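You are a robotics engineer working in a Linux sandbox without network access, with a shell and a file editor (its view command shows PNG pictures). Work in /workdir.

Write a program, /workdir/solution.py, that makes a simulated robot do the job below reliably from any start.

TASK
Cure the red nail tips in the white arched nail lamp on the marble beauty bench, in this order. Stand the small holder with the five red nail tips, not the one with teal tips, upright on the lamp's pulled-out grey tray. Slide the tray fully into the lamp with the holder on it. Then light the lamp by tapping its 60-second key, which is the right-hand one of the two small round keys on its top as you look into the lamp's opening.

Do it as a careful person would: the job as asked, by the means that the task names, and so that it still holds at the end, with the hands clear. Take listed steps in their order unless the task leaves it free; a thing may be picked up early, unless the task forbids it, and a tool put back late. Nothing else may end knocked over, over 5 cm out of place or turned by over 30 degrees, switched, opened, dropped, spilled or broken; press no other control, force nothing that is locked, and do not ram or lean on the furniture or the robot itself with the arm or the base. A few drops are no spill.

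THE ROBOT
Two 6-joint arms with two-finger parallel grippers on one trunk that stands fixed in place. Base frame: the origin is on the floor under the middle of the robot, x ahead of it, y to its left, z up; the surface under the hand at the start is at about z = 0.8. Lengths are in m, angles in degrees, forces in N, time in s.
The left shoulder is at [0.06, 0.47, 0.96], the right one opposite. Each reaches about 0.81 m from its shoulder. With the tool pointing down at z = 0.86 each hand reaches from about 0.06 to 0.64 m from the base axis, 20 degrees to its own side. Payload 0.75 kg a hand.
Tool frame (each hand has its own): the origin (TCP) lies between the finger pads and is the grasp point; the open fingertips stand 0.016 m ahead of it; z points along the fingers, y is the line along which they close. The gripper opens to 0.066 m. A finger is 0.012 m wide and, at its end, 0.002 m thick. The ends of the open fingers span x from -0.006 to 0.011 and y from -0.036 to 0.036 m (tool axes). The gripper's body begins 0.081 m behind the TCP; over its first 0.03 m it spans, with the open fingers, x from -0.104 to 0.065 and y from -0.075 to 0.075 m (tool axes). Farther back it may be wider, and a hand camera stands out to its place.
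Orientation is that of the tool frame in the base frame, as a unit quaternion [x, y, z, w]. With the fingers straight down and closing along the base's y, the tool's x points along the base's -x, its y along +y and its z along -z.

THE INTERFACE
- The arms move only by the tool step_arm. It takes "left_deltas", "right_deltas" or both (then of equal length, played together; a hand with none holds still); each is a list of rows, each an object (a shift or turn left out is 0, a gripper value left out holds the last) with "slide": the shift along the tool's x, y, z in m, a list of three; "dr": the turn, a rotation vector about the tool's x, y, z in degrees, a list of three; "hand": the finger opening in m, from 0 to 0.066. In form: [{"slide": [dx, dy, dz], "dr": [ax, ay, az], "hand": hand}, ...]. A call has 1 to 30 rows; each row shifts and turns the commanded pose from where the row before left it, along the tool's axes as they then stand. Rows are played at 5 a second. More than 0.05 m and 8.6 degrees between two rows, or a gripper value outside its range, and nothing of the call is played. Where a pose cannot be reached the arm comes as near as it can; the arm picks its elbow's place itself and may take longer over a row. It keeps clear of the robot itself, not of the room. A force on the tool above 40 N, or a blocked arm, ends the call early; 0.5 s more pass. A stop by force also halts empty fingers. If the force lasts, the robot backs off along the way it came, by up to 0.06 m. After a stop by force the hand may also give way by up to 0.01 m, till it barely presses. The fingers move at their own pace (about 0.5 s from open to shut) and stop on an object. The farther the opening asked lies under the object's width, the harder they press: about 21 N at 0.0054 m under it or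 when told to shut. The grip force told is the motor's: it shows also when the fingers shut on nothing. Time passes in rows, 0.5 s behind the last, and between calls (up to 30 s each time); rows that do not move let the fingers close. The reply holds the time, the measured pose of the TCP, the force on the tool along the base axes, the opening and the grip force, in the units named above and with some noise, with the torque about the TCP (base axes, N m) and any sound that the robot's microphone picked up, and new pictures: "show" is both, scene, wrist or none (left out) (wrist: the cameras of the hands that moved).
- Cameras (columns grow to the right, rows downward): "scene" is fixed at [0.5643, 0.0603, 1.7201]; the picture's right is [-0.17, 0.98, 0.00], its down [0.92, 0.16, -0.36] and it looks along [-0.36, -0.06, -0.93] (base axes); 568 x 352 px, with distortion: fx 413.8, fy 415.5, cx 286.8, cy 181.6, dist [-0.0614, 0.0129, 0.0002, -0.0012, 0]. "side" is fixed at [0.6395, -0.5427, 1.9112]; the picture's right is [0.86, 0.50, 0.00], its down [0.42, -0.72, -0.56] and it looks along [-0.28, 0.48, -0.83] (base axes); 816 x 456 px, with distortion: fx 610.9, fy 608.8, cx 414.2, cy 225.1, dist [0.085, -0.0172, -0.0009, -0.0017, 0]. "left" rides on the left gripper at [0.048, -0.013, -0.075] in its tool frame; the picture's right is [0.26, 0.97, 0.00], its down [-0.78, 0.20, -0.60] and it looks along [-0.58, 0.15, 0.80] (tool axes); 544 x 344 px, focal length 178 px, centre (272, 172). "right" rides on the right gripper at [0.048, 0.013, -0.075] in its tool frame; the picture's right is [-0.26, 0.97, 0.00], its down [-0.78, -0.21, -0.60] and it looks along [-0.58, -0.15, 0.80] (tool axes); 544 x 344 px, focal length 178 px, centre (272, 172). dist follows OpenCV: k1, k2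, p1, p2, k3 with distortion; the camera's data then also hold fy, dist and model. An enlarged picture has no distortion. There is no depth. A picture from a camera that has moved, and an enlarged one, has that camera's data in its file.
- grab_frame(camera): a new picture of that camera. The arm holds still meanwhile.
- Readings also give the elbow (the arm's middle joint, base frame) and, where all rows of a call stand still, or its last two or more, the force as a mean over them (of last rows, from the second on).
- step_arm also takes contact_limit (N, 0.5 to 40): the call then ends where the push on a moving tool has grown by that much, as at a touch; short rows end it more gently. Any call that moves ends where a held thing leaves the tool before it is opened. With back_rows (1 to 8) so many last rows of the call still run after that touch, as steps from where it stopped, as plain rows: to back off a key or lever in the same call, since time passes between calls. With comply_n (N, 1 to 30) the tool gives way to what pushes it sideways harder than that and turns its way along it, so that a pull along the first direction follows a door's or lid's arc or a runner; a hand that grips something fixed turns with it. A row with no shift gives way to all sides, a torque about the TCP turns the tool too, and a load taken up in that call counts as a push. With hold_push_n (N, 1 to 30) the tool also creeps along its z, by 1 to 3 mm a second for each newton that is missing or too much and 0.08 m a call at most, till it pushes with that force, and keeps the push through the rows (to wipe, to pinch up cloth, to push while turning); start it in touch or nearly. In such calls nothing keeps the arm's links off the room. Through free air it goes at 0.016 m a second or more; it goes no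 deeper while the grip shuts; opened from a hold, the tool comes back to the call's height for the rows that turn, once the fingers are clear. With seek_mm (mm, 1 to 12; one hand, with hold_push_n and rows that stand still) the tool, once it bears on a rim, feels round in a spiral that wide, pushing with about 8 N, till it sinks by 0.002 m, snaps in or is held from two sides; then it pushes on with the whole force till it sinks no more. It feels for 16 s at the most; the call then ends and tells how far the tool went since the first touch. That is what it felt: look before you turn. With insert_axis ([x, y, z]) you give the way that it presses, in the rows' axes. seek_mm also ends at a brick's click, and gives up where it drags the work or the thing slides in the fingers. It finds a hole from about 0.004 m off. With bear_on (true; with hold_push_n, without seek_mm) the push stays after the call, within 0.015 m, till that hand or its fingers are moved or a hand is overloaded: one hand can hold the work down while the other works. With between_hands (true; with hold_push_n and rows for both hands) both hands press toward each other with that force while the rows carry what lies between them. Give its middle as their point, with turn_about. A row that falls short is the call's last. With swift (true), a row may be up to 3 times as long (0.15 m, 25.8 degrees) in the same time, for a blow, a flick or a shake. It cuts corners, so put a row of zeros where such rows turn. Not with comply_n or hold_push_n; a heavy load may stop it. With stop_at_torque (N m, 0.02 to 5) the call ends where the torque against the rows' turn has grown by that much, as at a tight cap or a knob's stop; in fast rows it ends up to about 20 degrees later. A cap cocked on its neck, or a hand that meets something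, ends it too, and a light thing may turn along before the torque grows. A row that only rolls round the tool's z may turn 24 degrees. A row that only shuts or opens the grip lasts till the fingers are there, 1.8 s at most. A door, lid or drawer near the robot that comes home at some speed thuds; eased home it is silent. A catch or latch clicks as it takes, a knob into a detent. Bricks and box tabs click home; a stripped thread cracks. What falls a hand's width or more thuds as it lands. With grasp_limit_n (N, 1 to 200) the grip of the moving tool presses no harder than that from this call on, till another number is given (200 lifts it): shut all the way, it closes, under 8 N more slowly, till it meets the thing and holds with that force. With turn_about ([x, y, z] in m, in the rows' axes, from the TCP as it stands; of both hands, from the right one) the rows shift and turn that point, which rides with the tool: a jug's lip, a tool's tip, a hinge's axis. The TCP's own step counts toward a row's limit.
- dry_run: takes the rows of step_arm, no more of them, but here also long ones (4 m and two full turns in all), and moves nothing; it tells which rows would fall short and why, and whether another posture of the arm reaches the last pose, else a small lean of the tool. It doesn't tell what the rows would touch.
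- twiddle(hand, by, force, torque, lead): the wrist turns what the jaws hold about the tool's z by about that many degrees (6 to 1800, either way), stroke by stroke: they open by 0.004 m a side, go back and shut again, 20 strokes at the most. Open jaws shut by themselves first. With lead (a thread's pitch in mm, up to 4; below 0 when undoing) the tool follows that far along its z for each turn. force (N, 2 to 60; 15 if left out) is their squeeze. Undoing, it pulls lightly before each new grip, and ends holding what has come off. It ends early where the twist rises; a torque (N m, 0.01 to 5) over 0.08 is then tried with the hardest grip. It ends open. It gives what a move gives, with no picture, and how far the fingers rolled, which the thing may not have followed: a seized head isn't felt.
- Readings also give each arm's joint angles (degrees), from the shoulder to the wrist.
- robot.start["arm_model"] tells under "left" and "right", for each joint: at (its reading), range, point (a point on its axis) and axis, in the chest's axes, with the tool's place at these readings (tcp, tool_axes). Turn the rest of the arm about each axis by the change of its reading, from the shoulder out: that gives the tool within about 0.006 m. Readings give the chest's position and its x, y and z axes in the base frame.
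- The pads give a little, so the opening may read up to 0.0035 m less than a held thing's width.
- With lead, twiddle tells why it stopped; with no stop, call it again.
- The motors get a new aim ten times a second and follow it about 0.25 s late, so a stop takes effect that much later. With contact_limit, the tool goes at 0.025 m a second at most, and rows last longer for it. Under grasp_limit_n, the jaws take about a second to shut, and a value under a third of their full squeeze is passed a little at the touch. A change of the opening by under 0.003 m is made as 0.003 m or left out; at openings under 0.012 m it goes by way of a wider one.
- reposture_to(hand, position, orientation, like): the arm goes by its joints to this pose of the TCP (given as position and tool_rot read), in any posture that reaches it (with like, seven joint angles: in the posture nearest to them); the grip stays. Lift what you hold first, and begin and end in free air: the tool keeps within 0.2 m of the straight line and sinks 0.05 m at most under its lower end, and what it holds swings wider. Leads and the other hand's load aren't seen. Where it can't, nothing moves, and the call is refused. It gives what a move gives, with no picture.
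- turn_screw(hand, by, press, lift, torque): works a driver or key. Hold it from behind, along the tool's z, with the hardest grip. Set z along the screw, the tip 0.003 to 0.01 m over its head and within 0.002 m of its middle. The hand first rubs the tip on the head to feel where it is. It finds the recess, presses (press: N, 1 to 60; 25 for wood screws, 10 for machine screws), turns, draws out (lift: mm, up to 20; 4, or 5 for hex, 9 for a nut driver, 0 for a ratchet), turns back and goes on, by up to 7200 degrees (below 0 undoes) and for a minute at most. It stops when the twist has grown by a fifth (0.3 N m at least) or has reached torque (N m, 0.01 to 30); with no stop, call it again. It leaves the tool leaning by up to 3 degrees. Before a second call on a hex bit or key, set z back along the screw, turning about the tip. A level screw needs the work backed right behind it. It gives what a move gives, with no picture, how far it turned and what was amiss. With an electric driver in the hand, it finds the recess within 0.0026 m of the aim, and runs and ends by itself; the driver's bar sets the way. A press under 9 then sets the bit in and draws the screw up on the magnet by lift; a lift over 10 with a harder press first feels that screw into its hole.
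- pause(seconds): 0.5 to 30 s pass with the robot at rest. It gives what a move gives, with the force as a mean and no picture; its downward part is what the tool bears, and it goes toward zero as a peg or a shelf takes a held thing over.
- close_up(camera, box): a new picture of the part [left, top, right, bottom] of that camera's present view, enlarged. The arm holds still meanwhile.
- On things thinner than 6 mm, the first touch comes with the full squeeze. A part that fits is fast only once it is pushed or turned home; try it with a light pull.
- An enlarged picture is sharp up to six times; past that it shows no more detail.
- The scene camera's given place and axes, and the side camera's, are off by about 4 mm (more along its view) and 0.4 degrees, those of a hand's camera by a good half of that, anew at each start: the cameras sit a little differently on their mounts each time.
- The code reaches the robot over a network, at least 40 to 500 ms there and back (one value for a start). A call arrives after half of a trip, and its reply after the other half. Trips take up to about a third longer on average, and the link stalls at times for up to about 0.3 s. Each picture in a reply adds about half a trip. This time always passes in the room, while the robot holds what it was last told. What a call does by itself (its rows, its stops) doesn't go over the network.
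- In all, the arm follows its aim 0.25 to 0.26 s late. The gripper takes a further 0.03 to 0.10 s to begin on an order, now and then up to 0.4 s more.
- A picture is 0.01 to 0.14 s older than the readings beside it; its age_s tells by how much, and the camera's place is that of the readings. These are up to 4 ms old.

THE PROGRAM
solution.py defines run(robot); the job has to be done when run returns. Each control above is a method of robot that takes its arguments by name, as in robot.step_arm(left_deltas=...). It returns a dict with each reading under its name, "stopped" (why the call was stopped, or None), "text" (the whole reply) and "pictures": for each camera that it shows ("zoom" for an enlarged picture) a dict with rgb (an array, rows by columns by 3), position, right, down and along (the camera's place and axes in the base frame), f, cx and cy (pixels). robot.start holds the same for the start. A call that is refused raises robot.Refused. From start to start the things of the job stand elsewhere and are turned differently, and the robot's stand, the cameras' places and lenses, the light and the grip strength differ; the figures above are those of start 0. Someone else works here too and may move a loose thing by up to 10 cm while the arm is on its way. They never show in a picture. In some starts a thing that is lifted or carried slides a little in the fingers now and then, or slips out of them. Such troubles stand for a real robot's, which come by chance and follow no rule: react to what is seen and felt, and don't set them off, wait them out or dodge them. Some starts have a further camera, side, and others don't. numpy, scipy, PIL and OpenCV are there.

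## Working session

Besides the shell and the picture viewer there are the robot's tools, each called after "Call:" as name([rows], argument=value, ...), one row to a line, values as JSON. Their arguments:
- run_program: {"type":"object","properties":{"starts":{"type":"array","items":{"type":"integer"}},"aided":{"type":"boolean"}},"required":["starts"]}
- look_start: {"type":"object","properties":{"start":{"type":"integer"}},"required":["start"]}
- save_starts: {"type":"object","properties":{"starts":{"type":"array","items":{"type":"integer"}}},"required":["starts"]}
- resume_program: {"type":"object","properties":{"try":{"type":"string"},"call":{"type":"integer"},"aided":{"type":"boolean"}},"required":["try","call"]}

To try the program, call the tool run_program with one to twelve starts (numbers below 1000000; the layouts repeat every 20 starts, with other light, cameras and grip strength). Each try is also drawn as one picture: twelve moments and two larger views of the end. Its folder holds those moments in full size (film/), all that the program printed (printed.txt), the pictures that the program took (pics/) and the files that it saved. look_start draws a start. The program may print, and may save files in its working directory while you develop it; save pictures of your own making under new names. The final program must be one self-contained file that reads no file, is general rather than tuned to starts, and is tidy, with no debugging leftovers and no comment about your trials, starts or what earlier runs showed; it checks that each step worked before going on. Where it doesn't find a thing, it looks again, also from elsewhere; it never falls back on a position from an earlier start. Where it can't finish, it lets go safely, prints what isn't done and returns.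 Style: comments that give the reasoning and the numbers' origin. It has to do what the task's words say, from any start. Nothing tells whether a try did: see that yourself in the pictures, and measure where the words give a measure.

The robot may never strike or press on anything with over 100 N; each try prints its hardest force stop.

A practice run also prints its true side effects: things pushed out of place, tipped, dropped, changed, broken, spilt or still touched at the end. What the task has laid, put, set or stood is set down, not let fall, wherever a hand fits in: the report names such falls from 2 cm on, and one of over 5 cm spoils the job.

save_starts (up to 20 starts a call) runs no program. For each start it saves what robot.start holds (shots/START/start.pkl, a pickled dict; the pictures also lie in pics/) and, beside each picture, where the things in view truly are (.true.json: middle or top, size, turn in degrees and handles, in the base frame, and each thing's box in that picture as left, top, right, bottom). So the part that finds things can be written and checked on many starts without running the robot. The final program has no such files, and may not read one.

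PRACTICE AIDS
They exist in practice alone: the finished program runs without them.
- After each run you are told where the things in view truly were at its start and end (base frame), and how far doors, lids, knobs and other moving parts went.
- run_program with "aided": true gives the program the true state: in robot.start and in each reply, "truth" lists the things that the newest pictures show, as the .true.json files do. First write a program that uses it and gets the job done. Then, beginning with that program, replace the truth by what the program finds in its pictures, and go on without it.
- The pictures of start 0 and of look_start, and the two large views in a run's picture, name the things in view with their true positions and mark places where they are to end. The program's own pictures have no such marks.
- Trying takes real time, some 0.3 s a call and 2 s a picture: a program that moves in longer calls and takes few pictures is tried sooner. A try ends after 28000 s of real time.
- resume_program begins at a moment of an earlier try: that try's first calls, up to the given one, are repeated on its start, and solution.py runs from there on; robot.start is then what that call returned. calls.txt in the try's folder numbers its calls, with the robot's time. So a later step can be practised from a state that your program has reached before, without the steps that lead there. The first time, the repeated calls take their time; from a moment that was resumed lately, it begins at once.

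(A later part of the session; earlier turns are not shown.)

```bash
cd /workdir && sed -n 420,712p dev/base.py
```

```text
# the arm's stand against the fixed camera, and a small rest that holds only near one look.
OFFSETS, STAND, REST, LASTING = slice(0, 6), slice(6, 12), slice(12, 18), slice(0, 12)
CALIBRATION_DOUBT = spread(np.array([0.7, 0.7, 0.7, 2.5, 2.5, 2.5]) * DEG,
                           [0.012, 0.012, 0.008], np.array([0.2, 0.2, 1.0]) * DEG,
                           [0.0006] * 3, [0.15 * DEG] * 3)


class Arm:
    """One arm, moved in true poses: calibration and friction are allowed for in here."""

    def __init__(self, robot, name):
        self.robot, self.name = robot, name
        self.side = 1 if name == "left" else -1
        start, model = robot.start, robot.start["arm_model"][name]
        chest = pose(start["chest position"])
        self.zero = np.array(model["at"])[JOINTS] * DEG
        self.limits = np.array(model["range"])[JOINTS].T * DEG
        self.pivots = apply(chest, model["point"])[JOINTS]
        axes = np.array(model["axis"])[JOINTS]
        self.axes = axes / norm(axes, axis=1, keepdims=True)
        self.twists = np.zeros((6, 4, 4))
        self.twists[:, :3, :3] = [np.cross(np.eye(3), axis) for axis in self.axes]
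        self.twists[:, :3, 3] = np.cross(self.pivots, self.axes)
        self.tool_at_zero = chest @ pose(model["tcp"])
        self.tool_at_zero[:3, :3] = Rotation.from_matrix(
            np.transpose(model["tool_axes"])).as_matrix()

        self.calibration, self.doubt = np.zeros(18), CALIBRATION_DOUBT.copy()
        self.calibrated = self.parked = False
        self.leads, self.backward = LEADS.copy(), np.zeros(6, int)
        self.load = 0  # the further lead that a push takes
        self.note(start)
        self.order = None  # the commanded joint angles; None while they are not known
        self.told_mount = inv(self.forward(self.joints)[0]) @ View(start["pictures"][name]).pose
        self.mount = self.told_mount

    # ---- kinematics

    def forward(self, joints):
        """The tool's pose at these joint angles, and its Jacobian."""
        chain, pivots, axes = np.eye(4), [], []
        for twist, pivot, axis, angle in zip(self.twists, self.pivots, self.axes,
                                             joints - self.zero):
            pivots.append(apply(chain, pivot))
            axes.append(chain[:3, :3] @ axis)
            chain = chain @ (np.eye(4) + np.sin(angle) * twist
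                             + (1 - np.cos(angle)) * twist @ twist)
        tool = chain @ self.tool_at_zero
        return tool, np.hstack([np.cross(axes, tool[:3, 3] - np.array(pivots)), axes]).T

    def inverse(self, tool, joints):
        """The joint angles near the given ones that reach a pose, or None."""
        for _ in range(25):
            now, jacobian = self.forward(joints)
            miss = difference(now, tool)
            if np.abs(miss).max() < 1e-5:
                return joints
            step = np.linalg.solve(jacobian.T @ jacobian + 1e-5 * np.eye(6), jacobian.T @ miss)
            joints = joints + step * min(1, 0.4 / np.abs(step).max())
        return None

    def true_pose(self, joints, calibration):
        tool = self.forward(joints + calibration[OFFSETS])[0]
        return nudge(calibration[STAND]) @ tool @ nudge(calibration[REST])

    @property
    def tool(self):
        return self.true_pose(self.joints, self.calibration)

    def joints_for(self, tool, near=None):
        """The readings at which the tool truly has this pose, or None."""
        offsets = self.calibration[OFFSETS]
        bare = inv(nudge(self.calibration[STAND])) @ tool
        if near is None:
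            # Elbow up and the tool down, swung to the pose's bearing and rolled to its heading.
            near = np.array([0, 30, 70, 0, 70, 0]) * DEG
            to_pose, to_zero = (p[:3, 3] - self.pivots[0] for p in (tool, self.tool_at_zero))
            swing = np.arctan2(to_pose[1], to_pose[0]) - np.arctan2(to_zero[1], to_zero[0])
            near[0] = self.zero[0] + swing * self.axes[0, 2]
            now, jacobian = self.forward(near)
            near[5] = difference(now, tool)[3:] @ jacobian[3:, 5]
        joints = self.inverse(bare, near + offsets)
        return None if joints is None else joints - offsets

    def strain(self, tool):
        """0 for an easy pose, growing toward the arm's limits, infinite beyond them.

        The arm is straight at an elbow reading of 11 degrees and gets hard to steer well
        before that; near a wrist reading of 0 the forearm would have to spin."""
        joints = self.joints_for(tool)
        if joints is None:
            return np.inf
        room = np.minimum(joints - self.limits[0], self.limits[1] - joints).min()
        margins = np.array([joints[ELBOW] - 38 * DEG, joints[WRIST] - 14 * DEG, room - 8 * DEG])
        if margins.min() < 0:
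            return np.inf
        return np.sum(np.maximum(0, 1 - margins / (25 * DEG)) ** 2)

    def within_reach(self, tool):
        """A pose to look from, drawn toward the shoulder as far as ease demands."""
        inward = (self.pivots[0] - tool[:3, 3]) * (1, 1, 0)
        options = [pose(k * 0.01 * inward / norm(inward)) @ tool for k in range(20)]
        return next((option for option in options if self.strain(option) < 0.5), tool)

    # ---- motion

    def note(self, reply):
        """Take in a reply.  Its pose is told more finely than its joint angles."""
        self.reply = reply
        read = pose(reply[self.name + "_position"],
                    Rotation.from_quat(reply[self.name + "_tool_rot"]).as_rotvec())
        rough = np.array(reply[self.name + "_joint angles"])[JOINTS] * DEG
        fine = self.inverse(read, rough)
        self.joints = rough if fine is None else fine
        self.opening, self.force = reply[self.name + "_finger_gap"], reply[self.name + "_ft_force"]

    def lead(self, joints, backward):
        return self.leads[backward, range(6)] * self.lead_scale(joints)

    def lead_scale(self, joints):
        """The shoulder's friction grows with the lever of the hand's weight."""
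        hand = apply(self.forward(joints)[0], (0, 0, -0.15))
        scale = np.ones(6)
        scale[SHOULDER] = max(norm((hand - self.pivots[0])[:2]), 0.15) / 0.4
        return scale

    def jump(self, order):
        """Go by the joints.  This is the one way to make the commanded pose known."""
        tool = self.forward(order)[0]
        before = self.joints
        self.note(self.robot.reposture_to(
            hand=self.name, position=tool[:3, 3].tolist(),
            orientation=Rotation.from_matrix(tool[:3, :3]).as_quat().tolist(),
            like=np.insert(order / DEG, 2, 0).tolist()))
        moved = np.abs(self.joints - before) > 0.15 * DEG
        self.backward = np.where(moved, self.joints < before, self.backward)
        self.order = None if self.reply["stopped"] else order

    def play(self, rows, **options):
        """Play rows; False if the call ended early, which leaves the order unknown."""
        self.parked = False
        for first in range(0, len(rows), 30):
            self.note(self.robot.step_arm(**{self.name + "_deltas": rows[first:first + 30]},
                                          **options))
            if self.reply["stopped"] or "out of reach" in self.reply["text"]:
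                self.order = None
                return False
        return True

    def rows(self, poses):
        """The rows that lead through commanded poses, the first of which is the present one."""
        rows, last = [], poses[0]
        for goal in poses[1:]:
            for point in line(last, goal, 0.045, 8 * DEG):  # inside a row's limits
                step = difference(np.eye(4), inv(last) @ point)
                rows.append({"slide": step[:3].tolist(), "dr": (step[3:] / DEG).tolist()})
                last = point
        return rows

    def move(self, *goals, step=0.02, pushing=False, **options):
        """Go straight through true poses, each joint's order leading it against its friction.

        What the lead is off by just now is carried into the move, so that short moves correct
        it.  It is mostly chance and fades within 2 degrees of a joint's turn; but while the
        tool is pushing, its running mean is the load and is kept."""
        known, start = self.order is not None, self.joints
        backward = self.backward.copy()
        order = self.order if known else start
        extra = (order - start - self.lead(start, backward)) * known
        self.load = pushing * (self.load + extra) / 2
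        extra -= self.load
        joints, turning_point, last = start, start, self.tool
        poses = [self.forward(order)[0]]
        for goal in goals:
            for point in line(last, goal, step):
                before, joints = joints, self.joints_for(point, joints)
                if joints is None or np.abs(joints - before).max() > 30 * DEG:
                    raise Trouble(f"the {self.name} arm cannot reach")
                # A joint counts as reversed once it is 0.12 degrees back from its farthest.
                gained = (joints - turning_point) * (1 - 2 * backward)
                reverses = gained < -0.12 * DEG
                turning_point = np.where((gained > 0) | reverses, joints, turning_point)
                backward = np.where(reverses, 1 - backward, backward)
                extra = extra * ~reverses * np.exp(-np.abs(joints - before) / (2 * DEG))
                order = joints + self.lead(joints, backward) + self.load + extra
                poses.append(self.forward(order)[0])
            last = goal
        self.backward = backward
        if not self.play(self.rows(poses), **options):
            return False
        if not known:
            self.jump(order)
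        elif not pushing:
            turned = (self.joints - start) * (1 - 2 * backward) > 1 * DEG
            error = (order - self.joints - self.lead(joints, backward)) / self.lead_scale(joints)
            self.leads[backward, range(6)] += 0.25 * turned * error
        self.order = order
        return True

    def go(self, *goals, **options):
        if not self.move(*goals, **options):
            raise Trouble(f"the {self.name} arm was stopped ({self.reply['stopped']})")

    def miss(self, goal):
        """From where the fingertips are to where they should be."""
        return apply(goal, FINGERTIP) - apply(self.tool, FINGERTIP)

    def settle(self, goal, across, upward=0.003, **options):
        """Go to a pose and correct till the fingertips are near enough, four times at most.

        Friction leaves up to 5 mm.  A hand that is held up by more has met something, and
        correcting would only press on it."""
        for _ in range(4):
            self.go(goal, **options)
            miss = self.miss(goal)
            if miss[2] < -0.007:
                raise Trouble(f"something is under the {self.name} hand")
            if norm(miss[:2]) < across and abs(miss[2]) < upward:
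                break

    def grip(self, opening):
        self.play([{"hand": opening}, {}, {}])

    def park(self):
        """Draw the hand in, high beside its own shoulder, out of the fixed cameras' way."""
        if self.parked:
            return
        if self.tool[2, 3] < BENCH + 0.16:
            self.go(self.within_reach(raised(self.tool, BENCH + 0.19 - self.tool[2, 3])))
        self.jump(self.joints_for(hand_pose((0.2, 0.35 * self.side, BENCH + 0.27), 0, 0)))
        self.parked = True

    # ---- the hand's camera

    @property
    def camera(self):
        return self.tool @ self.mount

    def look(self):
        view = View(self.robot.grab_frame(camera=self.name)["pictures"][self.name])
        # The camera's place is told by the newest readings; the arm may have crept since a move.
        joints = self.inverse(view.pose @ inv(self.told_mount), self.joints)
        self.joints = self.joints if joints is None else joints
        return self.without_fingers(view)

    def without_fingers(self, view):
        view.hide(apply(inv(self.mount), finger(side, self.opening)) for side in (-1, 1))
        return view

    def find_mount(self, views):
        """Shift the camera on the hand till the open fingers' edges are where it sees them."""
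        (tip, left, right, thick), (back, far_left, far_right, far_thick) = FINGER[:2]
        to_camera, points, normals = inv(self.mount), [], []
        for side in (-1, 1):
            ends = np.array([(far_right, far_thick, back), (right, thick, tip), (right, 0, tip),
                             (left, 0, tip), (far_left, 0, back)])
            ends = apply(to_camera, (ends + (0, self.opening / 2, 0)) * (1, side, 1))
            for first, second in (ends[0:2], ends[2:4], ends[3:5]):
                along = views[0].project(second) - views[0].project(first)
                points += list(np.linspace(first, second, 12)[1:-1])
                normals += [side * np.array([-along[1], along[0]]) / norm(along)] * 10
        slopes = [np.gradient(view.light)[::-1] for view in views]

        def sharpness(shift_mm):
            at = views[0].project(points - 0.001 * shift_mm[..., None, :])
            total = 0
            for slope in slopes:
                rise = sum(map_coordinates(part, [at[..., 1], at[..., 0]], order=1) * normal
                           for part, normal in zip(slope, np.transpose(normals)))
                total = total + np.sqrt(np.maximum(rise, 0) + 0.001).mean(axis=-1)
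            return total

        grid = np.array(list(product(np.arange(-9.0, 10), repeat=3)))
        rough = grid[sharpness(grid).argmax()]
        fine = minimize(lambda shift: -sharpness(shift), rough, method="Nelder-Mead", options={
            "initial_simplex": rough + 0.5 * np.eye(4, 3), "xatol": 0.03}).x
        self.mount = self.mount @ pose(0.001 * fine)

    def learn(self, view, joints, lamp, tray, roam):
        """Improve the calibration by a view of the lamp and its tray; False if it won't fit."""
        values, doubt = self.calibration.copy(), CALIBRATION_DOUBT.copy()
        values[REST], doubt[LASTING, LASTING] = 0, self.doubt[LASTING, LASTING]

        def place(values):
            to_camera = inv(self.true_pose(joints, values) @ self.mount)
            return to_camera @ lamp, to_camera @ tray

        fit = view.fit([PARTS["lamp"], PARTS["tray"]], place, values, doubt, roam)
        if trusted(fit):
            self.calibration[LASTING], self.doubt = fit.values[LASTING], fit.covariance
        return trusted(fit)
```

```bash
cd /workdir && cat dev/job.py
```

```text
# --------------------------------------------------------------------------- the job

# The fingertips take the holder's 9 mm high base from just above the bench.  It is carried
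# with its underside 13 mm over the other holder's tips, and no higher, in case it slips.
GRIP_HEIGHT = 0.002
CARRY_HEIGHT = 0.040
# Where the holder is to stand: a little ahead of the middle of the tray (x = -0.105), which
# keeps the gripper's body off the lamp's face.
STAND_X = -0.117
# Up to this slide the tray is still out: the arch hides nothing that stands on it.
STILL_OUT = 0.02
# A thing's doubt along its own axes and about them: seen from afar, seen from the hand while
# it stands or leans on something, and in the hand while it sits fast or after it has slid.
ROUGH_DOUBT = [0.006, 0.006, 0.003, 2 * DEG, 2 * DEG, 6 * DEG]
CLOSE_DOUBTS = ([0.008, 0.008, 0.004, 1 * DEG, 3 * DEG, 5 * DEG],
                [0.008, 0.008, 0.010, 12 * DEG, 12 * DEG, 6 * DEG])
HELD_DOUBTS = ([0.005, 0.001, 0.004, 1.5 * DEG, 8 * DEG, 1.5 * DEG],
               [0.015, 0.001, 0.008, 1.5 * DEG, 15 * DEG, 1.5 * DEG])
# From these the lamp is seen with the wrist turned three ways, which tells its offsets
# apart: fingertips in the lamp's axes, heading and tilt, for the left arm.
CALIBRATION_VIEWS = [((-0.23, 0.00, 0.15), -5, 8), ((-0.19, 0.05, 0.12), -40, 15),
                     ((-0.13, 0.07, 0.12), -85, 15)]

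Transfer = namedtuple("Transfer", "cost arm grasp opening goal")
Push = namedtuple("Push", "cost arm y tilts helper hold")


def cheapest(plans, complaint):
    best = min(plans, key=lambda plan: plan.cost, default=None)
    if best is None or np.isinf(best.cost):
        raise Trouble(complaint)
    return best


def crowding(room, enough):
    """The cost of having only so much room; none if it is enough, infinite at a touch."""
    return np.inf if room <= 0 else 6 * max(0, 1 - room / enough) ** 2


def apart(first, second):
    return norm((first - second)[:3, 3])


def stood(thing, place, camera, height):
    """A thing upright at a height, with its top on the same line of sight as at a pose."""
    top, eye = np.array([0, 0, EXTENT[thing][:, 2].max()]), camera[:3, 3]
    ray = apply(place, top) - eye
    return pose(eye + ray * (height + top[2] - eye[2]) / ray[2] - top, (0, 0, heading_of(place)))


class Job:
    def __init__(self, robot):
        self.robot = robot
        self.arms = [Arm(robot, "left"), Arm(robot, "right")]
        self.lamp = self.red = self.teal = None
        self.slide = 0.0  # how far the tray is in
        self.carrier = self.grasp = None  # the arm that has the holder, and how
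        self.loaded = self.lit = False
        self.taps = 0

    @property
    def tray(self):
        return self.lamp @ pose((self.slide, 0, 0))

    @property
    def closed(self):
        """The pictures tell the slide to about a millimetre."""
        return self.slide > TRAVEL - 0.002

    # ---- finding things from afar

    def park(self):
        for arm in self.arms:
            arm.park()

    def fixed_views(self):
        for name in ("scene", "side"):
            if name in self.robot.start["pictures"]:
                view = View(self.robot.grab_frame(camera=name)["pictures"][name])
                yield name, view, view.pose

    def all_views(self):
        """Views of the cleared bench: the fixed cameras' first, then the hands' from above."""
        self.park()
        yield from self.fixed_views()
        for arm in self.arms:
            arm.grip(WIDE)
            for y in (0.15, 0.0):
                arm.go(arm.within_reach(hand_pose((0.33, y * arm.side, BENCH + 0.2), 0, 0)))
                yield arm.name, arm.look(), arm.camera
            arm.park()

    def close_up(self, name, view, camera, points):
        """An enlarged view of the part of a picture that holds the points."""
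        at = view.project(apply(inv(camera), points))
        low = np.clip(at.min(axis=0) - 12, 0, view.size - 24)
        high = np.clip(at.max(axis=0) + 12, low + 24, view.size)
        reply = self.robot.close_up(camera=name, box=[int(edge) for edge in (*low, *high)])
        return View(reply["pictures"]["zoom"])

    def over_tray(self, holder):
        return clearance([apply(holder, (0, 0, 0)) * (1, 1, 0) + (0, 0, BENCH + FLOOR / 2)],
                         [(self.tray, PLATE_BLOCK)]) < 0

    def find(self, thing, name, view, camera):
        """Try the likely places in a view, each in an enlarged picture.  Gives a pose or None."""
        for guess in view.search(camera, thing):
            turns, height = [0], BENCH
            if thing != "lamp":
                # The tips are not quite in the middle, so it matters which way round they are.
                turns.append(np.pi)
                height += FLOOR * self.over_tray(stood(thing, guess, camera, BENCH + FLOOR))
            guess = stood(thing, guess, camera, height)
            zoom = self.close_up(name, view, camera, apply(guess, EXTENT[thing]))
            found, fit = max((zoom.fit_thing(camera, thing, guess @ pose(turn=(0, 0, turn)),
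                                             ROUGH_DOUBT, 20) for turn in turns),
                             key=lambda result: result[1].matched)
            if trusted(fit):
                # From this far off, height and lean are better taken from what it stands on.
                return stood(thing, found, camera, height)
        return None

    def look_for(self, thing, views):
        """A thing's pose by the first of the views that shows it, or None."""
        for view in views:
            place = self.find(thing, *view)
            if place is not None:
                return place
        return None

    def find_lamp(self, name, view, camera):
        """Find the lamp and, in the same view so that its errors cancel, the tray's slide."""
        lamp = self.find("lamp", name, view, camera)
        if lamp is None:
            return False
        trays = line(lamp @ pose((-0.002, 0, 0)), lamp @ pose((TRAVEL, 0, 0)), 0.002)
        zoom = self.close_up(name, view, camera,
                             np.vstack([apply(tray, EXTENT["tray"]) for tray in trays]))
        zoom.hide([apply(inv(camera) @ lamp, corners(LAMP_BLOCK))])
        guess = max(trays, key=lambda tray: zoom.cover("tray", inv(camera) @ tray))
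        tray, fit = zoom.fit_thing(camera, "tray", guess, [0.002, 0.002, 0.0003, 0.1 * DEG,
                                                           0.1 * DEG, 1 * DEG])
        if trusted(fit):
            self.lamp, self.slide = lamp, (inv(lamp) @ tray)[0, 3]
        return trusted(fit)

    def survey(self):
        """Find everything anew, since anything may have been moved, and see how the job stands."""
        if not any(self.find_lamp(*view) for view in self.all_views()):
            raise Trouble("the lamp is not found")
        self.teal = self.look_for("teal", self.all_views())
        # Under the arch the red holder is hidden; then it need only not be seen elsewhere.
        hidden = self.loaded and self.slide > STILL_OUT
        self.red = self.look_for("red", self.fixed_views() if hidden else self.all_views())
        self.park()
        if self.red is not None:
            self.loaded = self.stands_on_tray(self.red)
        elif not hidden:
            raise Trouble("the holder with the red tips is not found")

    def stands_on_tray(self, holder):
        """Whether all of a holder's foot is on the tray's floor, as nearly as pictures tell."""
        foot = apply(inv(self.tray) @ holder, corners(HOLDER_BLOCK)[::2])[:, :2]
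        low, high = np.array(PLATE_BLOCK)[:, :2]
        return bool((foot > low - 0.002).all() and (foot < high + 0.002).all())

    # ---- looking closely

    def calibrate(self, arm):
        if arm.calibrated:
            return
        arm.calibration, arm.doubt = np.zeros(18), CALIBRATION_DOUBT.copy()
        arm.grip(WIDE)
        looks = []
        for (x, y, z), heading, tilt in CALIBRATION_VIEWS:
            arm.go(arm.within_reach(
                self.lamp @ hand_pose((x, y * arm.side, z), heading * arm.side, tilt)))
            looks.append((arm.look(), arm.joints))
        arm.find_mount([view for view, _ in looks])
        good = 0
        for view, joints in looks:
            # 6 degrees and a centimetre are up to 45 pixels, till one view has been fitted.
            good += arm.learn(arm.without_fingers(view), joints, self.lamp, self.tray,
                              roam=12 if good else 45)
        if good < 2:
            raise Trouble(f"the {arm.name} hand's camera does not recognise the lamp")
        arm.calibrated = True

    def sight_holder(self, arm):
        """Take the red holder's pose as the hand sees it, if it is about where it was."""
        view = arm.look()
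        for doubt in CLOSE_DOUBTS:
            found, fit = view.fit_thing(arm.camera, "red", self.red, doubt, 25)
            if trusted(fit) and apart(found, self.red) < 0.015:
                self.red = found
                return
        raise Trouble("the holder is not where it was")

    def sight_lamp(self, arm):
        """Take the lamp's pose as the hand sees it, between the open fingers."""
        def place(values):
            lamp = inv(arm.camera) @ self.lamp @ nudge(values)
            return lamp, lamp @ pose((self.slide, 0, 0))

        arm.grip(WIDE)
        view = arm.look()
        doubt = spread(0.004, 0.004, 0.002, 0.2 * DEG, 0.2 * DEG, 1.5 * DEG)
        fit = view.fit([PARTS["lamp"], PARTS["tray"]], place, np.zeros(6), doubt, 10)
        if not trusted(fit):
            raise Trouble("the lamp is not where it was")
        self.lamp = self.lamp @ nudge(fit.values)
        return view

    # ---- step 1: the holder onto the tray

    def obstacles(self):
        """What the hand has to keep off, the floor that the red holder stands on excepted."""
        things = [(self.lamp, LAMP_BLOCK), (self.tray, LIP_BLOCK), (self.tray, KNOB_BLOCK)]
        things += [] if self.over_tray(self.red) else [(self.tray, PLATE_BLOCK)]
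        return things + ([] if self.teal is None else [(self.teal, HOLDER_BLOCK)])

    def plan_transfer(self):
        """Choose the arm, the grasp (in the holder's axes) and the holder's place on the tray.

        The fingers close across the holder.  They may tilt along it, which the arm needs to
        reach the tray; it ends across the tray, where it has the most room."""
        obstacles, plans = self.obstacles(), []
        load = lattice(HOLDER_BLOCK, 0.012)
        for arm, flip, tilt in product(self.arms, (0, 180), (0, 10, 20, 28, 36)):
            grasps = []
            for along, opening in product((0, -0.012, 0.012, -0.024, 0.024), (0.05, 0.044, 0.04)):
                height = GRIP_HEIGHT + HALF_TIP * np.sin(tilt * DEG)
                grasp = hand_pose((along, 0, height), flip, tilt)
                room = min(clearance(apply(self.red @ grasp, hand_points(opening)), obstacles),
                           (opening - HOLDER_WIDTH) / 2)
                grasps.append((crowding(room, 0.009) + 2500 * along ** 2, grasp, opening))
            cost, grasp, opening = min(grasps, key=lambda option: option[0])
            pick = self.red @ grasp
            cost += tilt / 30 + arm.strain(pick) + arm.strain(raised(pick, 0.05))
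            if np.isinf(cost):
                continue
            moving = np.vstack([hand_points(0.046), apply(inv(grasp), load)])
            for skew in (0, 15):
                heading = (skew - 90) * arm.side - flip
                goal = self.lamp @ pose((STAND_X, 0.004 * arm.side, FLOOR), (0, 0, heading * DEG))
                place = goal @ grasp
                above = raised(place, CARRY_HEIGHT - FLOOR)
                way = line(raised(pick, BENCH + CARRY_HEIGHT - self.red[2, 3]), above,
                           0.03, 15 * DEG)
                room = min(clearance(apply(point, moving), obstacles) for point in way)
                room = min(room, clearance(apply(place, GRIPPER_BODY), obstacles))
                total = cost + skew / 40 + 2 * arm.strain(above) + crowding(room, 0.014)
                plans.append(Transfer(total, arm, grasp, opening, goal))
        return cheapest(plans, "no arm can take the holder to the tray")

    def pick_up(self, plan):
        arm = plan.arm

        def short_by(distance):
            return self.red @ plan.grasp @ pose((0, 0, -distance))

        arm.grip(plan.opening)
        # Come in along the fingers: the holder stays in view, and they sweep no new room.
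        far = short_by(0.085)
        arm.go(raised(far, max(0, arm.tool[2, 3] - far[2, 3])), far)
        for distance in (0.065, 0.042):
            arm.go(short_by(distance))
            self.sight_holder(arm)
        arm.settle(short_by(0.034), across=0.002)
        arm.settle(short_by(0.012), across=0.002, step=0.005)
        self.sight_holder(arm)
        if norm(arm.miss(short_by(0.012))) > 0.007:
            raise Trouble("the holder has shifted")
        arm.go(short_by(0.003), step=0.004)
        arm.settle(short_by(0), across=0.0025, upward=0.0012, step=0.004)
        arm.grip(0.0)
        self.carrier, self.grasp = arm, inv(self.red) @ arm.tool
        if not (self.holds() and self.sight_grasp()):
            self.carrier = None
            arm.grip(plan.opening)
            raise Trouble("the fingers have not got the holder")

    def holds(self):
        """The pads give, so the opening may read 3.5 mm less than the holder's width."""
        return HOLDER_WIDTH - 0.006 < self.carrier.opening < HOLDER_WIDTH + 0.004

    def sight_grasp(self):
        """See how the holder sits in the hand.  So near, its far tips merge and match less."""
        arm, view = self.carrier, self.carrier.look()
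        guess = arm.tool @ inv(self.grasp)
        holder, fit = max((view.fit_thing(arm.camera, "red", guess, doubt, roam)
                           for doubt, roam in zip(HELD_DOUBTS, (0, 40))),
                          key=lambda result: result[1].matched)
        if trusted(fit, 0.55):
            self.grasp = inv(holder) @ arm.tool
        return trusted(fit, 0.55)

    def set_down(self, goal):
        """Carry the holder to a place, stand it there and draw the fingers back.

        It may slide in the fingers at any time, so each stretch is aimed by a new look."""
        arm = self.carrier
        holder = arm.tool @ inv(self.grasp)
        arm.go(raised(arm.tool, BENCH + CARRY_HEIGHT - holder[2, 3]), step=0.01)
        # Aimed 3 mm too deep at last, the soft arm puts it down with a few newtons.
        for height, step in ((BENCH + CARRY_HEIGHT - goal[2, 3], 0.015), (0.014, 0.006),
                             (0.004, 0.004), (-0.003, 0.003)):
            if not self.holds():
                raise Trouble("the holder has slipped out")
            self.sight_grasp()
            arm.go(raised(goal, height) @ self.grasp, step=step)
        self.carrier = None
        arm.grip(0.048)
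        arm.go(arm.tool @ pose((0, 0, -0.05)), step=0.01)

    def load_tray(self):
        if self.slide > STILL_OUT:
            raise Trouble("the tray is in without the holder")
        plan = self.plan_transfer()
        self.calibrate(plan.arm)
        self.pick_up(plan)
        self.set_down(plan.goal)

    def put_back(self):
        """If a step broke off with the holder in the hand, stand it where it was taken from."""
        if self.carrier is not None:
            self.carrier.note(self.robot.pause(seconds=0.5))
            if self.holds():
                self.set_down(self.red)
            self.carrier = None

    # ---- step 2: the tray into the lamp

    def touch_pose(self, arm, spot, swing=0):
        """The effort and the pose that put the shut fingers' lowest corner on a spot of the top.

        They point away from the shoulder, as steeply as the arm's reach allows; a swing takes
        the wrist round to the arm's own side."""
        outward = spot - apply(inv(self.lamp), arm.pivots[0])
        heading = np.arctan2(outward[1], outward[0]) / DEG - swing * arm.side
        options = []
        for tilt in (25, 32, 39, 46):
            tool = self.lamp @ hand_pose(spot, heading, tilt) @ pose((-HALF_TIP, 0, 0))
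            options.append((tilt / 40 + 2 * arm.strain(raised(tool, 0.03)), tool))
        return min(options, key=lambda option: option[0])

    def push_pose(self, arm, y, slide, tilt):
        """Shut fingers against the lip's face, as low as they go without rubbing the bench."""
        tip = (LIP_BLOCK[0][0] + slide - HALF_TIP * np.cos(tilt * DEG), y,
               0.003 + HALF_TIP * np.sin(tilt * DEG))
        return self.lamp @ hand_pose(tip, -20 * arm.side, tilt)

    def plan_push(self):
        """Choose which arm pushes, its spot on the lip and its tilts at the start and the end.

        The tray may be stiffer than the light lamp's hold on the bench, so the other arm
        steadies the lamp."""
        others = [(self.lamp, LAMP_BLOCK)]
        others += [] if self.teal is None else [(self.teal, HOLDER_BLOCK)]
        hand, plans = hand_points(0), []
        for arm, helper in (self.arms, self.arms[::-1]):
            holds = [self.touch_pose(helper, ROOF * (1, helper.side, 1), swing)
                     for swing in (0, 15, 30)]
            for y, first, last in product((0.024, 0.036, 0.05, 0.064), (15, 28), (32, 42)):
                first = np.interp(self.slide, (0, TRAVEL), (first, last))
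                start = self.push_pose(arm, y * arm.side, self.slide - 0.008, first)
                end = self.push_pose(arm, y * arm.side, TRAVEL, last)
                room = min(clearance(apply(point, hand), others)
                           for point in [start] + line(start, end))
                room = min(room, clearance(apply(start, hand), [(self.tray, KNOB_BLOCK)]))
                # Far from the middle, the push would turn the lamp.
                cost = arm.strain(start) + 2 * arm.strain(end) + crowding(room, 0.012) + 20 * y
                for effort, hold in holds:
                    gap = clearance(apply(end, hand), [(hold, block) for block in BODY_BLOCKS])
                    plans.append(Push(cost + effort + crowding(gap, 0.05), arm, y * arm.side,
                                      (first, last), helper, hold))
        return cheapest(plans, "no arm can push the tray")

    def press(self, arm, spot, force):
        """Aim ever deeper under a spot till the force is read; 6 N of that are friction."""
        for _ in range(12):
            if arm.force[2] > force:
                return
            arm.go(raised(spot, arm.tool[2, 3] - spot[2, 3] - 0.006), step=0.003, pushing=True)
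        raise Trouble(f"the {arm.name} hand finds nothing to press on")

    def push_tray(self, plan):
        """Push in short stretches.  If the lamp gives way, it takes the helping hand along."""
        arm, helper, inward = plan.arm, plan.helper, self.lamp[:3, 0]
        held, begin = helper.tool, self.slide - 0.008
        reached, dragged, pressings = begin, 0, 0
        for _ in range(24):
            # Ease the tray over its last 8 mm, and press it home by aiming 4 mm beyond.
            easing = reached - dragged > TRAVEL - 0.012
            aim = dragged + (TRAVEL + 0.004 if easing else TRAVEL - 0.008)
            aim = min(aim, reached + 0.018)
            goal = self.push_pose(arm, plan.y, aim, np.interp(aim, (begin, TRAVEL), plan.tilts))
            arm.go(goal, step=0.001 if easing else 0.004, pushing=True)
            helper.note(arm.reply)
            reached, dragged = aim - arm.miss(goal) @ inward, -helper.miss(held) @ inward
            print("    push", round(reached*1000, 1), "dragged", -helper.miss(held)*1000, helper.force)
            self.slide = np.clip(reached - dragged, self.slide, TRAVEL)
            pressings += self.slide > TRAVEL - 0.004
            if reached - dragged > TRAVEL + 0.002 or pressings == 3:
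                return
            if arm.miss(goal)[2] < -0.008:
                raise Trouble("the fingers have slipped off the lip")
            if dragged > 0.015:
                raise Trouble("the lamp gives way")
        raise Trouble("the tray is stuck")

    def views_into_lamp(self, arm):
        arm.grip(WIDE)
        for y, z in ((0.0, 0.07), (0.02, 0.1)):
            arm.go(arm.within_reach(
                self.lamp @ hand_pose((-0.1, y * arm.side, z), -8 * arm.side, 30)))
            yield arm.name, arm.look(), arm.camera

    def close_tray(self):
        plan = self.plan_push()
        arm, helper = plan.arm, plan.helper
        self.calibrate(helper)
        helper.park()
        self.calibrate(arm)
        arm.go(arm.within_reach(self.tray @ hand_pose((-0.21, 0, 0.125), -8 * arm.side, 15)))
        self.sight_lamp(arm)
        arm.grip(0.0)
        start = self.push_pose(arm, plan.y, self.slide - 0.008, plan.tilts[0])
        arm.go(raised(start, 0.07), raised(start, 0.04))
        arm.settle(raised(start, 0.03), across=0.002)
        arm.go(raised(start, 0.006), step=0.005)
        arm.settle(start, across=0.003, upward=0.002, step=0.004)
        # A last look, as far as the hand lets the fixed cameras see, before the arch hides it.
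        red = self.look_for("red", self.fixed_views()) if self.slide < STILL_OUT else None
        if red is not None and not self.stands_on_tray(red):
            raise Trouble("the holder is no longer well on the tray")

        helper.grip(0.0)
        helper.go(helper.within_reach(raised(plan.hold, 0.07)), raised(plan.hold, 0.03))
        helper.settle(raised(plan.hold, 0.012), across=0.003, upward=0.005, step=0.005)
        self.press(helper, plan.hold, 22)
        self.push_tray(plan)
        arm.go(raised(arm.tool @ pose((0, 0, -0.03)), 0.01))
        helper.go(raised(helper.tool, 0.03), step=0.01)
        helper.park()
        red = self.look_for("red", self.views_into_lamp(arm))
        if red is None or not self.over_tray(red):
            raise Trouble("the holder is not seen in the lamp")

    # ---- step 3: the key

    def counts_down(self, arm, view):
        """Whether the display's lettering changes within two seconds, as a running timer's does."""
        display = apply(self.lamp, corners(DISPLAY_BLOCK))
        before = self.close_up(arm.name, view, arm.camera, display)
        self.robot.pause(seconds=2)
        after = self.close_up(arm.name, view, arm.camera, display)
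        # A stroke is some 10 pixels wide here; the erosion removes grain and the arm's creep.
        changed = np.abs(after.light - before.light) > 0.5
        return cv2.erode(changed.astype(np.uint8), np.ones((4, 4))).sum() > 20

    def tap(self, arm, key):
        """Press in small steps till the key clicks.

        The soft arm presses the harder the deeper it is aimed.  It starts 9 mm beyond the key's
        top at most, and goes deeper only after taps that did not light the lamp."""
        arm.grip(0.0)
        arm.go(raised(key, 0.02))
        arm.settle(raised(key, 0.01), across=0.002, upward=0.005, step=0.004)
        way = -arm.miss(key)[2] + min(0.009 + 0.006 * self.taps, 0.021)
        self.taps += 1
        for _ in range(round(way / 0.003)):
            arm.go(raised(arm.tool, -0.003), step=0.002, pushing=True)
            if "click" in arm.reply["text"]:
                break
        arm.go(raised(key, 0.02))

    def light_lamp(self):
        arm = min(self.arms, key=lambda arm: self.touch_pose(arm, KEY_60)[0])
        self.calibrate(arm)
        outlook = self.touch_pose(arm, KEY_60)[1] @ pose((0, 0, -0.05))
        arm.go(arm.within_reach(raised(outlook, 0.03)))
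        for taps_left in (3, 2, 1, 0):
            arm.go(outlook)
            view = self.sight_lamp(arm)
            self.lit = self.taps > 0 and self.counts_down(arm, view)
            if self.lit:
                return
            if taps_left:
                self.tap(arm, self.touch_pose(arm, KEY_60)[1])
        raise Trouble("the lamp does not light")

    # ---- the whole

    def next_step(self):
        self.put_back()
        self.survey()
        if not self.loaded:
            self.load_tray()
        elif not self.closed:
            self.close_tray()
        else:
            self.light_lamp()

    def undone(self):
        steps = {"the red tips are not on the tray": self.loaded,
                 "the tray is not fully in": self.closed, "the lamp is not lit": self.lit}
        return [step for step, done in steps.items() if not done]


def run(robot):
    job = Job(robot)
    # Three rounds do the job; the rest are for things that are moved or slip.
    for _ in range(10):
        try:
            job.next_step()
        except (Trouble, robot.Refused) as trouble:
            print(f"Looking again: {trouble}.")
        if job.lit:
            break
    for finish in (job.put_back, job.park):
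        try:
            finish()
        except (Trouble, robot.Refused) as trouble:
            print(f"While clearing the hands: {trouble}.")
    if job.undone():
        print(f"Not done: {'; '.join(job.undone())}.")
```

Call:
run_program(starts=[1,2,4])

```text
start 1: the program ran to its end; ended at 203 s after 132 calls; force stops 0; side effects: none; picture: runs/012_start1/film.png
truly, at the start (base frame, m): nail tip stand middle [0.313, -0.025, 0.812], turned 96.0 degrees; nail lamp tray inside top [0.425, -0.06, 0.809], turned -90.0 degrees; nail lamp tray middle [0.424, -0.06, 0.808], slid to 0.115 (shut 0.0, open 0.115); nail lamp sixty second button middle [0.53, -0.078, 0.901], slid to -0.0 (shut 0.0, open 0.003); nail tip stand middle [0.235, -0.12, 0.812], turned -90.0 degrees; wax warmer power switch middle [0.455, -0.3, 0.855], turned to -7.0 degrees (shut -7.0, open 7.0); wax pot middle [0.34, -0.34, 0.851], turned -90.0 degrees; nail lamp thirty second button middle [0.53, -0.042, 0.901], slid to -0.0 (shut 0.0, open 0.003); ultraviolet steriliser start button middle [0.458, 0.16, 0.846], slid to -0.0 (shut 0.0, open 0.003); hair slide middle [0.29, 0.24, 0.806], turned -90.0 degrees; face brush middle [0.36, 0.24, 0.807], turned -90.0 degrees; wax warmer heat dial middle [0.43, -0.37, 0.824], turned to 0.0 degrees (shut 0.0, open 90.0); nail lamp middle [0.567, -0.06, 0.851], turned -90.0 degrees; wax warmer middle [0.535, -0.34, 0.842], turned -90.0 degrees; ultraviolet steriliser lid middle [0.539, 0.24, 0.866], turned to -0.0 degrees (shut 0.0, open 100.0); ultraviolet steriliser middle [0.521, 0.24, 0.829], turned -90.0 degrees
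truly, at the end (base frame, m): nail tip stand middle [0.542, -0.059, 0.821], turned 102.0 degrees; nail lamp tray inside top [0.55, -0.063, 0.809], turned -93.0 degrees; nail lamp tray middle [0.55, -0.063, 0.808], slid to 0.0 (shut 0.0, open 0.115); nail lamp sixty second button middle [0.539, -0.081, 0.901], slid to -0.0 (shut 0.0, open 0.003); cosmetics fridge power switch middle [0.415, 0.49, 1.097], turned to 7.0 degrees (shut -7.0, open 7.0); wax pot middle [0.34, -0.34, 0.851], turned -90.0 degrees; hair slide middle [0.29, 0.24, 0.806], turned -90.0 degrees; cosmetics fridge door middle [0.405, 0.559, 0.94], turned to 0.0 degrees (shut 0.0, open 110.0); face brush middle [0.36, 0.24, 0.807], turned -90.0 degrees; wax warmer power switch middle [0.455, -0.3, 0.855], turned to -7.0 degrees (shut -7.0, open 7.0); wax warmer heat dial middle [0.43, -0.37, 0.824], turned to 0.0 degrees (shut 0.0, open 90.0); gel eye mask middle [0.3, 0.54, 0.806], turned -90.0 degrees; nail tip stand middle [0.235, -0.12, 0.812], turned -90.0 degrees; heated roller middle [0.33, -0.61, 0.833], turned -90.0 degrees; ultraviolet steriliser start button middle [0.458, 0.16, 0.846], slid to -0.0 (shut 0.0, open 0.003); wax warmer middle [0.535, -0.34, 0.842], turned -90.0 degrees
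truly, parts that move: nail lamp tray slides from 0 (shut) to 115 (open) mm: 115 at the start, -0 to 115 on the way, 0 at the end; nail lamp sixty second button slides from 0 (shut) to 3 (open) mm: -0 at the start, -0 to 3 on the way, -0 at the end; wax warmer power switch turns from -7 (shut) to 7 (open) degrees: -7 at the start, -7 to -7 on the way, -7 at the end; nail lamp thirty second button slides from 0 (shut) to 3 (open) mm: -0 at the start, -0 to -0 on the way, -0 at the end; ultraviolet steriliser start button slides from 0 (shut) to 3 (open) mm: -0 at the start, -0 to -0 on the way, -0 at the end; wax warmer heat dial turns from 0 (shut) to 90 (open) degrees: 0 at the start, 0 to 0 on the way, 0 at the end; ultraviolet steriliser lid turns from 0 (shut) to 100 (open) degrees: -0 at the start, -0 to -0 on the way, -0 at the end; cosmetics fridge power switch turns from -7 (shut) to 7 (open) degrees: 7 at the start, 7 to 7 on the way, 7 at the end
SOUND 124 heard: click

start 2: the program ran to its end; ended at 188 s after 136 calls; force stops 0; side effects: none; picture: runs/012_start2/film.png
truly, at the start (base frame, m): nail tip stand middle [0.397, 0.092, 0.812], turned -5.0 degrees; nail lamp tray inside top [0.425, -0.01, 0.809], turned -90.0 degrees; nail lamp tray middle [0.424, -0.01, 0.808], slid to 0.115 (shut 0.0, open 0.115); nail lamp sixty second button middle [0.53, -0.028, 0.901], slid to -0.0 (shut 0.0, open 0.003); nail tip stand middle [0.29, 0.061, 0.812], turned -90.0 degrees; ultraviolet steriliser start button middle [0.458, 0.21, 0.846], slid to -0.0 (shut 0.0, open 0.003); wax pot middle [0.34, -0.29, 0.851], turned -90.0 degrees; wax warmer power switch middle [0.455, -0.25, 0.855], turned to -7.0 degrees (shut -7.0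, open 7.0); hair slide middle [0.29, 0.29, 0.806], turned -90.0 degrees; nail lamp thirty second button middle [0.53, 0.008, 0.901], slid to -0.0 (shut 0.0, open 0.003); face brush middle [0.36, 0.29, 0.807], turned -90.0 degrees; wax warmer heat dial middle [0.429, -0.32, 0.824], turned to 0.0 degrees (shut 0.0, open 90.0); nail lamp middle [0.567, -0.01, 0.851], turned -90.0 degrees; ultraviolet steriliser lid middle [0.539, 0.29, 0.866], turned to -0.0 degrees (shut 0.0, open 100.0); ultraviolet steriliser middle [0.521, 0.29, 0.829], turned -90.0 degrees; wax warmer middle [0.535, -0.29, 0.842], turned -90.0 degrees
truly, at the end (base frame, m): nail tip stand middle [0.534, -0.009, 0.821], turned -77.0 degrees; nail lamp tray inside top [0.544, -0.009, 0.809], turned -92.0 degrees; nail lamp tray middle [0.544, -0.009, 0.808], slid to 0.0 (shut 0.0, open 0.115); nail lamp sixty second button middle [0.534, -0.027, 0.901], slid to -0.0 (shut 0.0, open 0.003); cosmetics fridge power switch middle [0.415, 0.54, 1.097], turned to 7.0 degrees (shut -7.0, open 7.0); wax pot middle [0.34, -0.29, 0.851], turned -90.0 degrees; hair slide middle [0.29, 0.29, 0.806], turned -90.0 degrees; face brush middle [0.36, 0.29, 0.807], turned -90.0 degrees; wax warmer heat dial middle [0.429, -0.32, 0.824], turned to 0.0 degrees (shut 0.0, open 90.0); heated roller middle [0.33, -0.56, 0.833], turned -90.0 degrees; wax warmer power switch middle [0.455, -0.25, 0.855], turned to -7.0 degrees (shut -7.0, open 7.0); cosmetics fridge door middle [0.405, 0.609, 0.94], turned to 0.0 degrees (shut 0.0, open 110.0); ultraviolet steriliser start button middle [0.458, 0.21, 0.846], slid to -0.0 (shut 0.0, open 0.003); gel eye mask middle [0.3, 0.59, 0.806], turned -90.0 degrees; ultraviolet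 steriliser middle [0.521, 0.29, 0.829], turned -90.0 degrees; ultraviolet steriliser lid middle [0.539, 0.29, 0.866], turned to -0.0 degrees (shut 0.0, open 100.0)
truly, parts that move: nail lamp tray slides from 0 (shut) to 115 (open) mm: 115 at the start, -0 to 115 on the way, 0 at the end; nail lamp sixty second button slides from 0 (shut) to 3 (open) mm: -0 at the start, -0 to 2.4 on the way, -0 at the end; ultraviolet steriliser start button slides from 0 (shut) to 3 (open) mm: -0 at the start, -0 to -0 on the way, -0 at the end; wax warmer power switch turns from -7 (shut) to 7 (open) degrees: -7 at the start, -7 to -7 on the way, -7 at the end; nail lamp thirty second button slides from 0 (shut) to 3 (open) mm: -0 at the start, -0 to -0 on the way, -0 at the end; wax warmer heat dial turns from 0 (shut) to 90 (open) degrees: 0 at the start, 0 to 0 on the way, 0 at the end; ultraviolet steriliser lid turns from 0 (shut) to 100 (open) degrees: -0 at the start, -0 to -0 on the way, -0 at the end; cosmetics fridge power switch turns from -7 (shut) to 7 (open) degrees: 7 at the start, 7 to 7 on the way, 7 at the end
SOUND 127 heard: click

start 4: the program ran to its end; ended at 166 s after 127 calls; force stops 0; side effects: none; picture: runs/012_start4/film.png
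truly, at the start (base frame, m): nail tip stand middle [0.267, 0.142, 0.812], turned 109.0 degrees; nail lamp tray inside top [0.425, -0.01, 0.809], turned -90.0 degrees; nail lamp tray middle [0.424, -0.01, 0.808], slid to 0.115 (shut 0.0, open 0.115); nail lamp sixty second button middle [0.53, -0.028, 0.901], slid to -0.0 (shut 0.0, open 0.003); ultraviolet steriliser start button middle [0.458, 0.21, 0.846], slid to -0.0 (shut 0.0, open 0.003); hair slide middle [0.29, 0.29, 0.806], turned -90.0 degrees; face brush middle [0.36, 0.29, 0.807], turned -90.0 degrees; nail tip stand middle [0.29, 0.021, 0.812], turned -90.0 degrees; nail lamp thirty second button middle [0.53, 0.008, 0.901], slid to -0.0 (shut 0.0, open 0.003); ultraviolet steriliser lid middle [0.539, 0.29, 0.866], turned to -0.0 degrees (shut 0.0, open 100.0); ultraviolet steriliser middle [0.521, 0.29, 0.829], turned -90.0 degrees; wax pot middle [0.34, -0.29, 0.851], turned -90.0 degrees; wax warmer power switch middle [0.455, -0.25, 0.855], turned to -7.0 degrees (shut -7.0, open 7.0); nail lamp middle [0.567, -0.01, 0.851], turned -90.0 degrees; wax warmer heat dial middle [0.429, -0.32, 0.824], turned to 0.0 degrees (shut 0.0, open 90.0); cosmetics fridge power switch middle [0.415, 0.54, 1.097], turned to 7.0 degrees (shut -7.0, open 7.0)
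truly, at the end (base frame, m): nail tip stand middle [0.466, -0.017, 0.821], turned 104.0 degrees; nail lamp tray inside top [0.425, -0.01, 0.809], turned -90.0 degrees; nail lamp tray middle [0.424, -0.01, 0.808], slid to 0.115 (shut 0.0, open 0.115); nail lamp sixty second button middle [0.53, -0.028, 0.901], slid to -0.0 (shut 0.0, open 0.003); cosmetics fridge power switch middle [0.415, 0.54, 1.097], turned to 7.0 degrees (shut -7.0, open 7.0); wax pot middle [0.34, -0.29, 0.851], turned -90.0 degrees; hair slide middle [0.29, 0.29, 0.806], turned -90.0 degrees; face brush middle [0.36, 0.29, 0.807], turned -90.0 degrees; wax warmer heat dial middle [0.429, -0.32, 0.824], turned to 0.0 degrees (shut 0.0, open 90.0); heated roller middle [0.33, -0.56, 0.833], turned -90.0 degrees; cosmetics fridge door middle [0.405, 0.609, 0.94], turned to 0.0 degrees (shut 0.0, open 110.0); wax warmer power switch middle [0.455, -0.25, 0.855], turned to -7.0 degrees (shut -7.0, open 7.0); ultraviolet steriliser start button middle [0.458, 0.21, 0.846], slid to -0.0 (shut 0.0, open 0.003); gel eye mask middle [0.3, 0.59, 0.806], turned -90.0 degrees; ultraviolet steriliser middle [0.521, 0.29, 0.829], turned -90.0 degrees; ultraviolet steriliser lid middle [0.539, 0.29, 0.866], turned to -0.0 degrees (shut 0.0, open 100.0)
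truly, parts that move: nail lamp tray slides from 0 (shut) to 115 (open) mm: 115 at the start, 115 to 115 on the way, 115 at the end; nail lamp sixty second button slides from 0 (shut) to 3 (open) mm: -0 at the start, -0 to -0 on the way, -0 at the end; ultraviolet steriliser start button slides from 0 (shut) to 3 (open) mm: -0 at the start, -0 to -0 on the way, -0 at the end; nail lamp thirty second button slides from 0 (shut) to 3 (open) mm: -0 at the start, -0 to -0 on the way, -0 at the end; ultraviolet steriliser lid turns from 0 (shut) to 100 (open) degrees: -0 at the start, -0 to -0 on the way, -0 at the end; wax warmer power switch turns from -7 (shut) to 7 (open) degrees: -7 at the start, -7 to -7 on the way, -7 at the end; wax warmer heat dial turns from 0 (shut) to 90 (open) degrees: 0 at the start, 0 to 0 on the way, 0 at the end; cosmetics fridge power switch turns from -7 (shut) to 7 (open) degrees: 7 at the start, 7 to 7 on the way, 7 at the end
Looking again: the holder is no longer well on the tray.
Looking again: no arm can take the holder to the tray.
Looking again: no arm can take the holder to the tray.
Looking again: no arm can take the holder to the tray.
Looking again: no arm can take the holder to the tray.
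Looking again: no arm can take the holder to the tray.
Looking again: no arm can take the holder to the tray.
Looking again: no arm can take the holder to the tray.
Looking again: no arm can take the holder to the tray.
Not done: the red tips are not on the tray; the tray is not fully in; the lamp is not lit.
```

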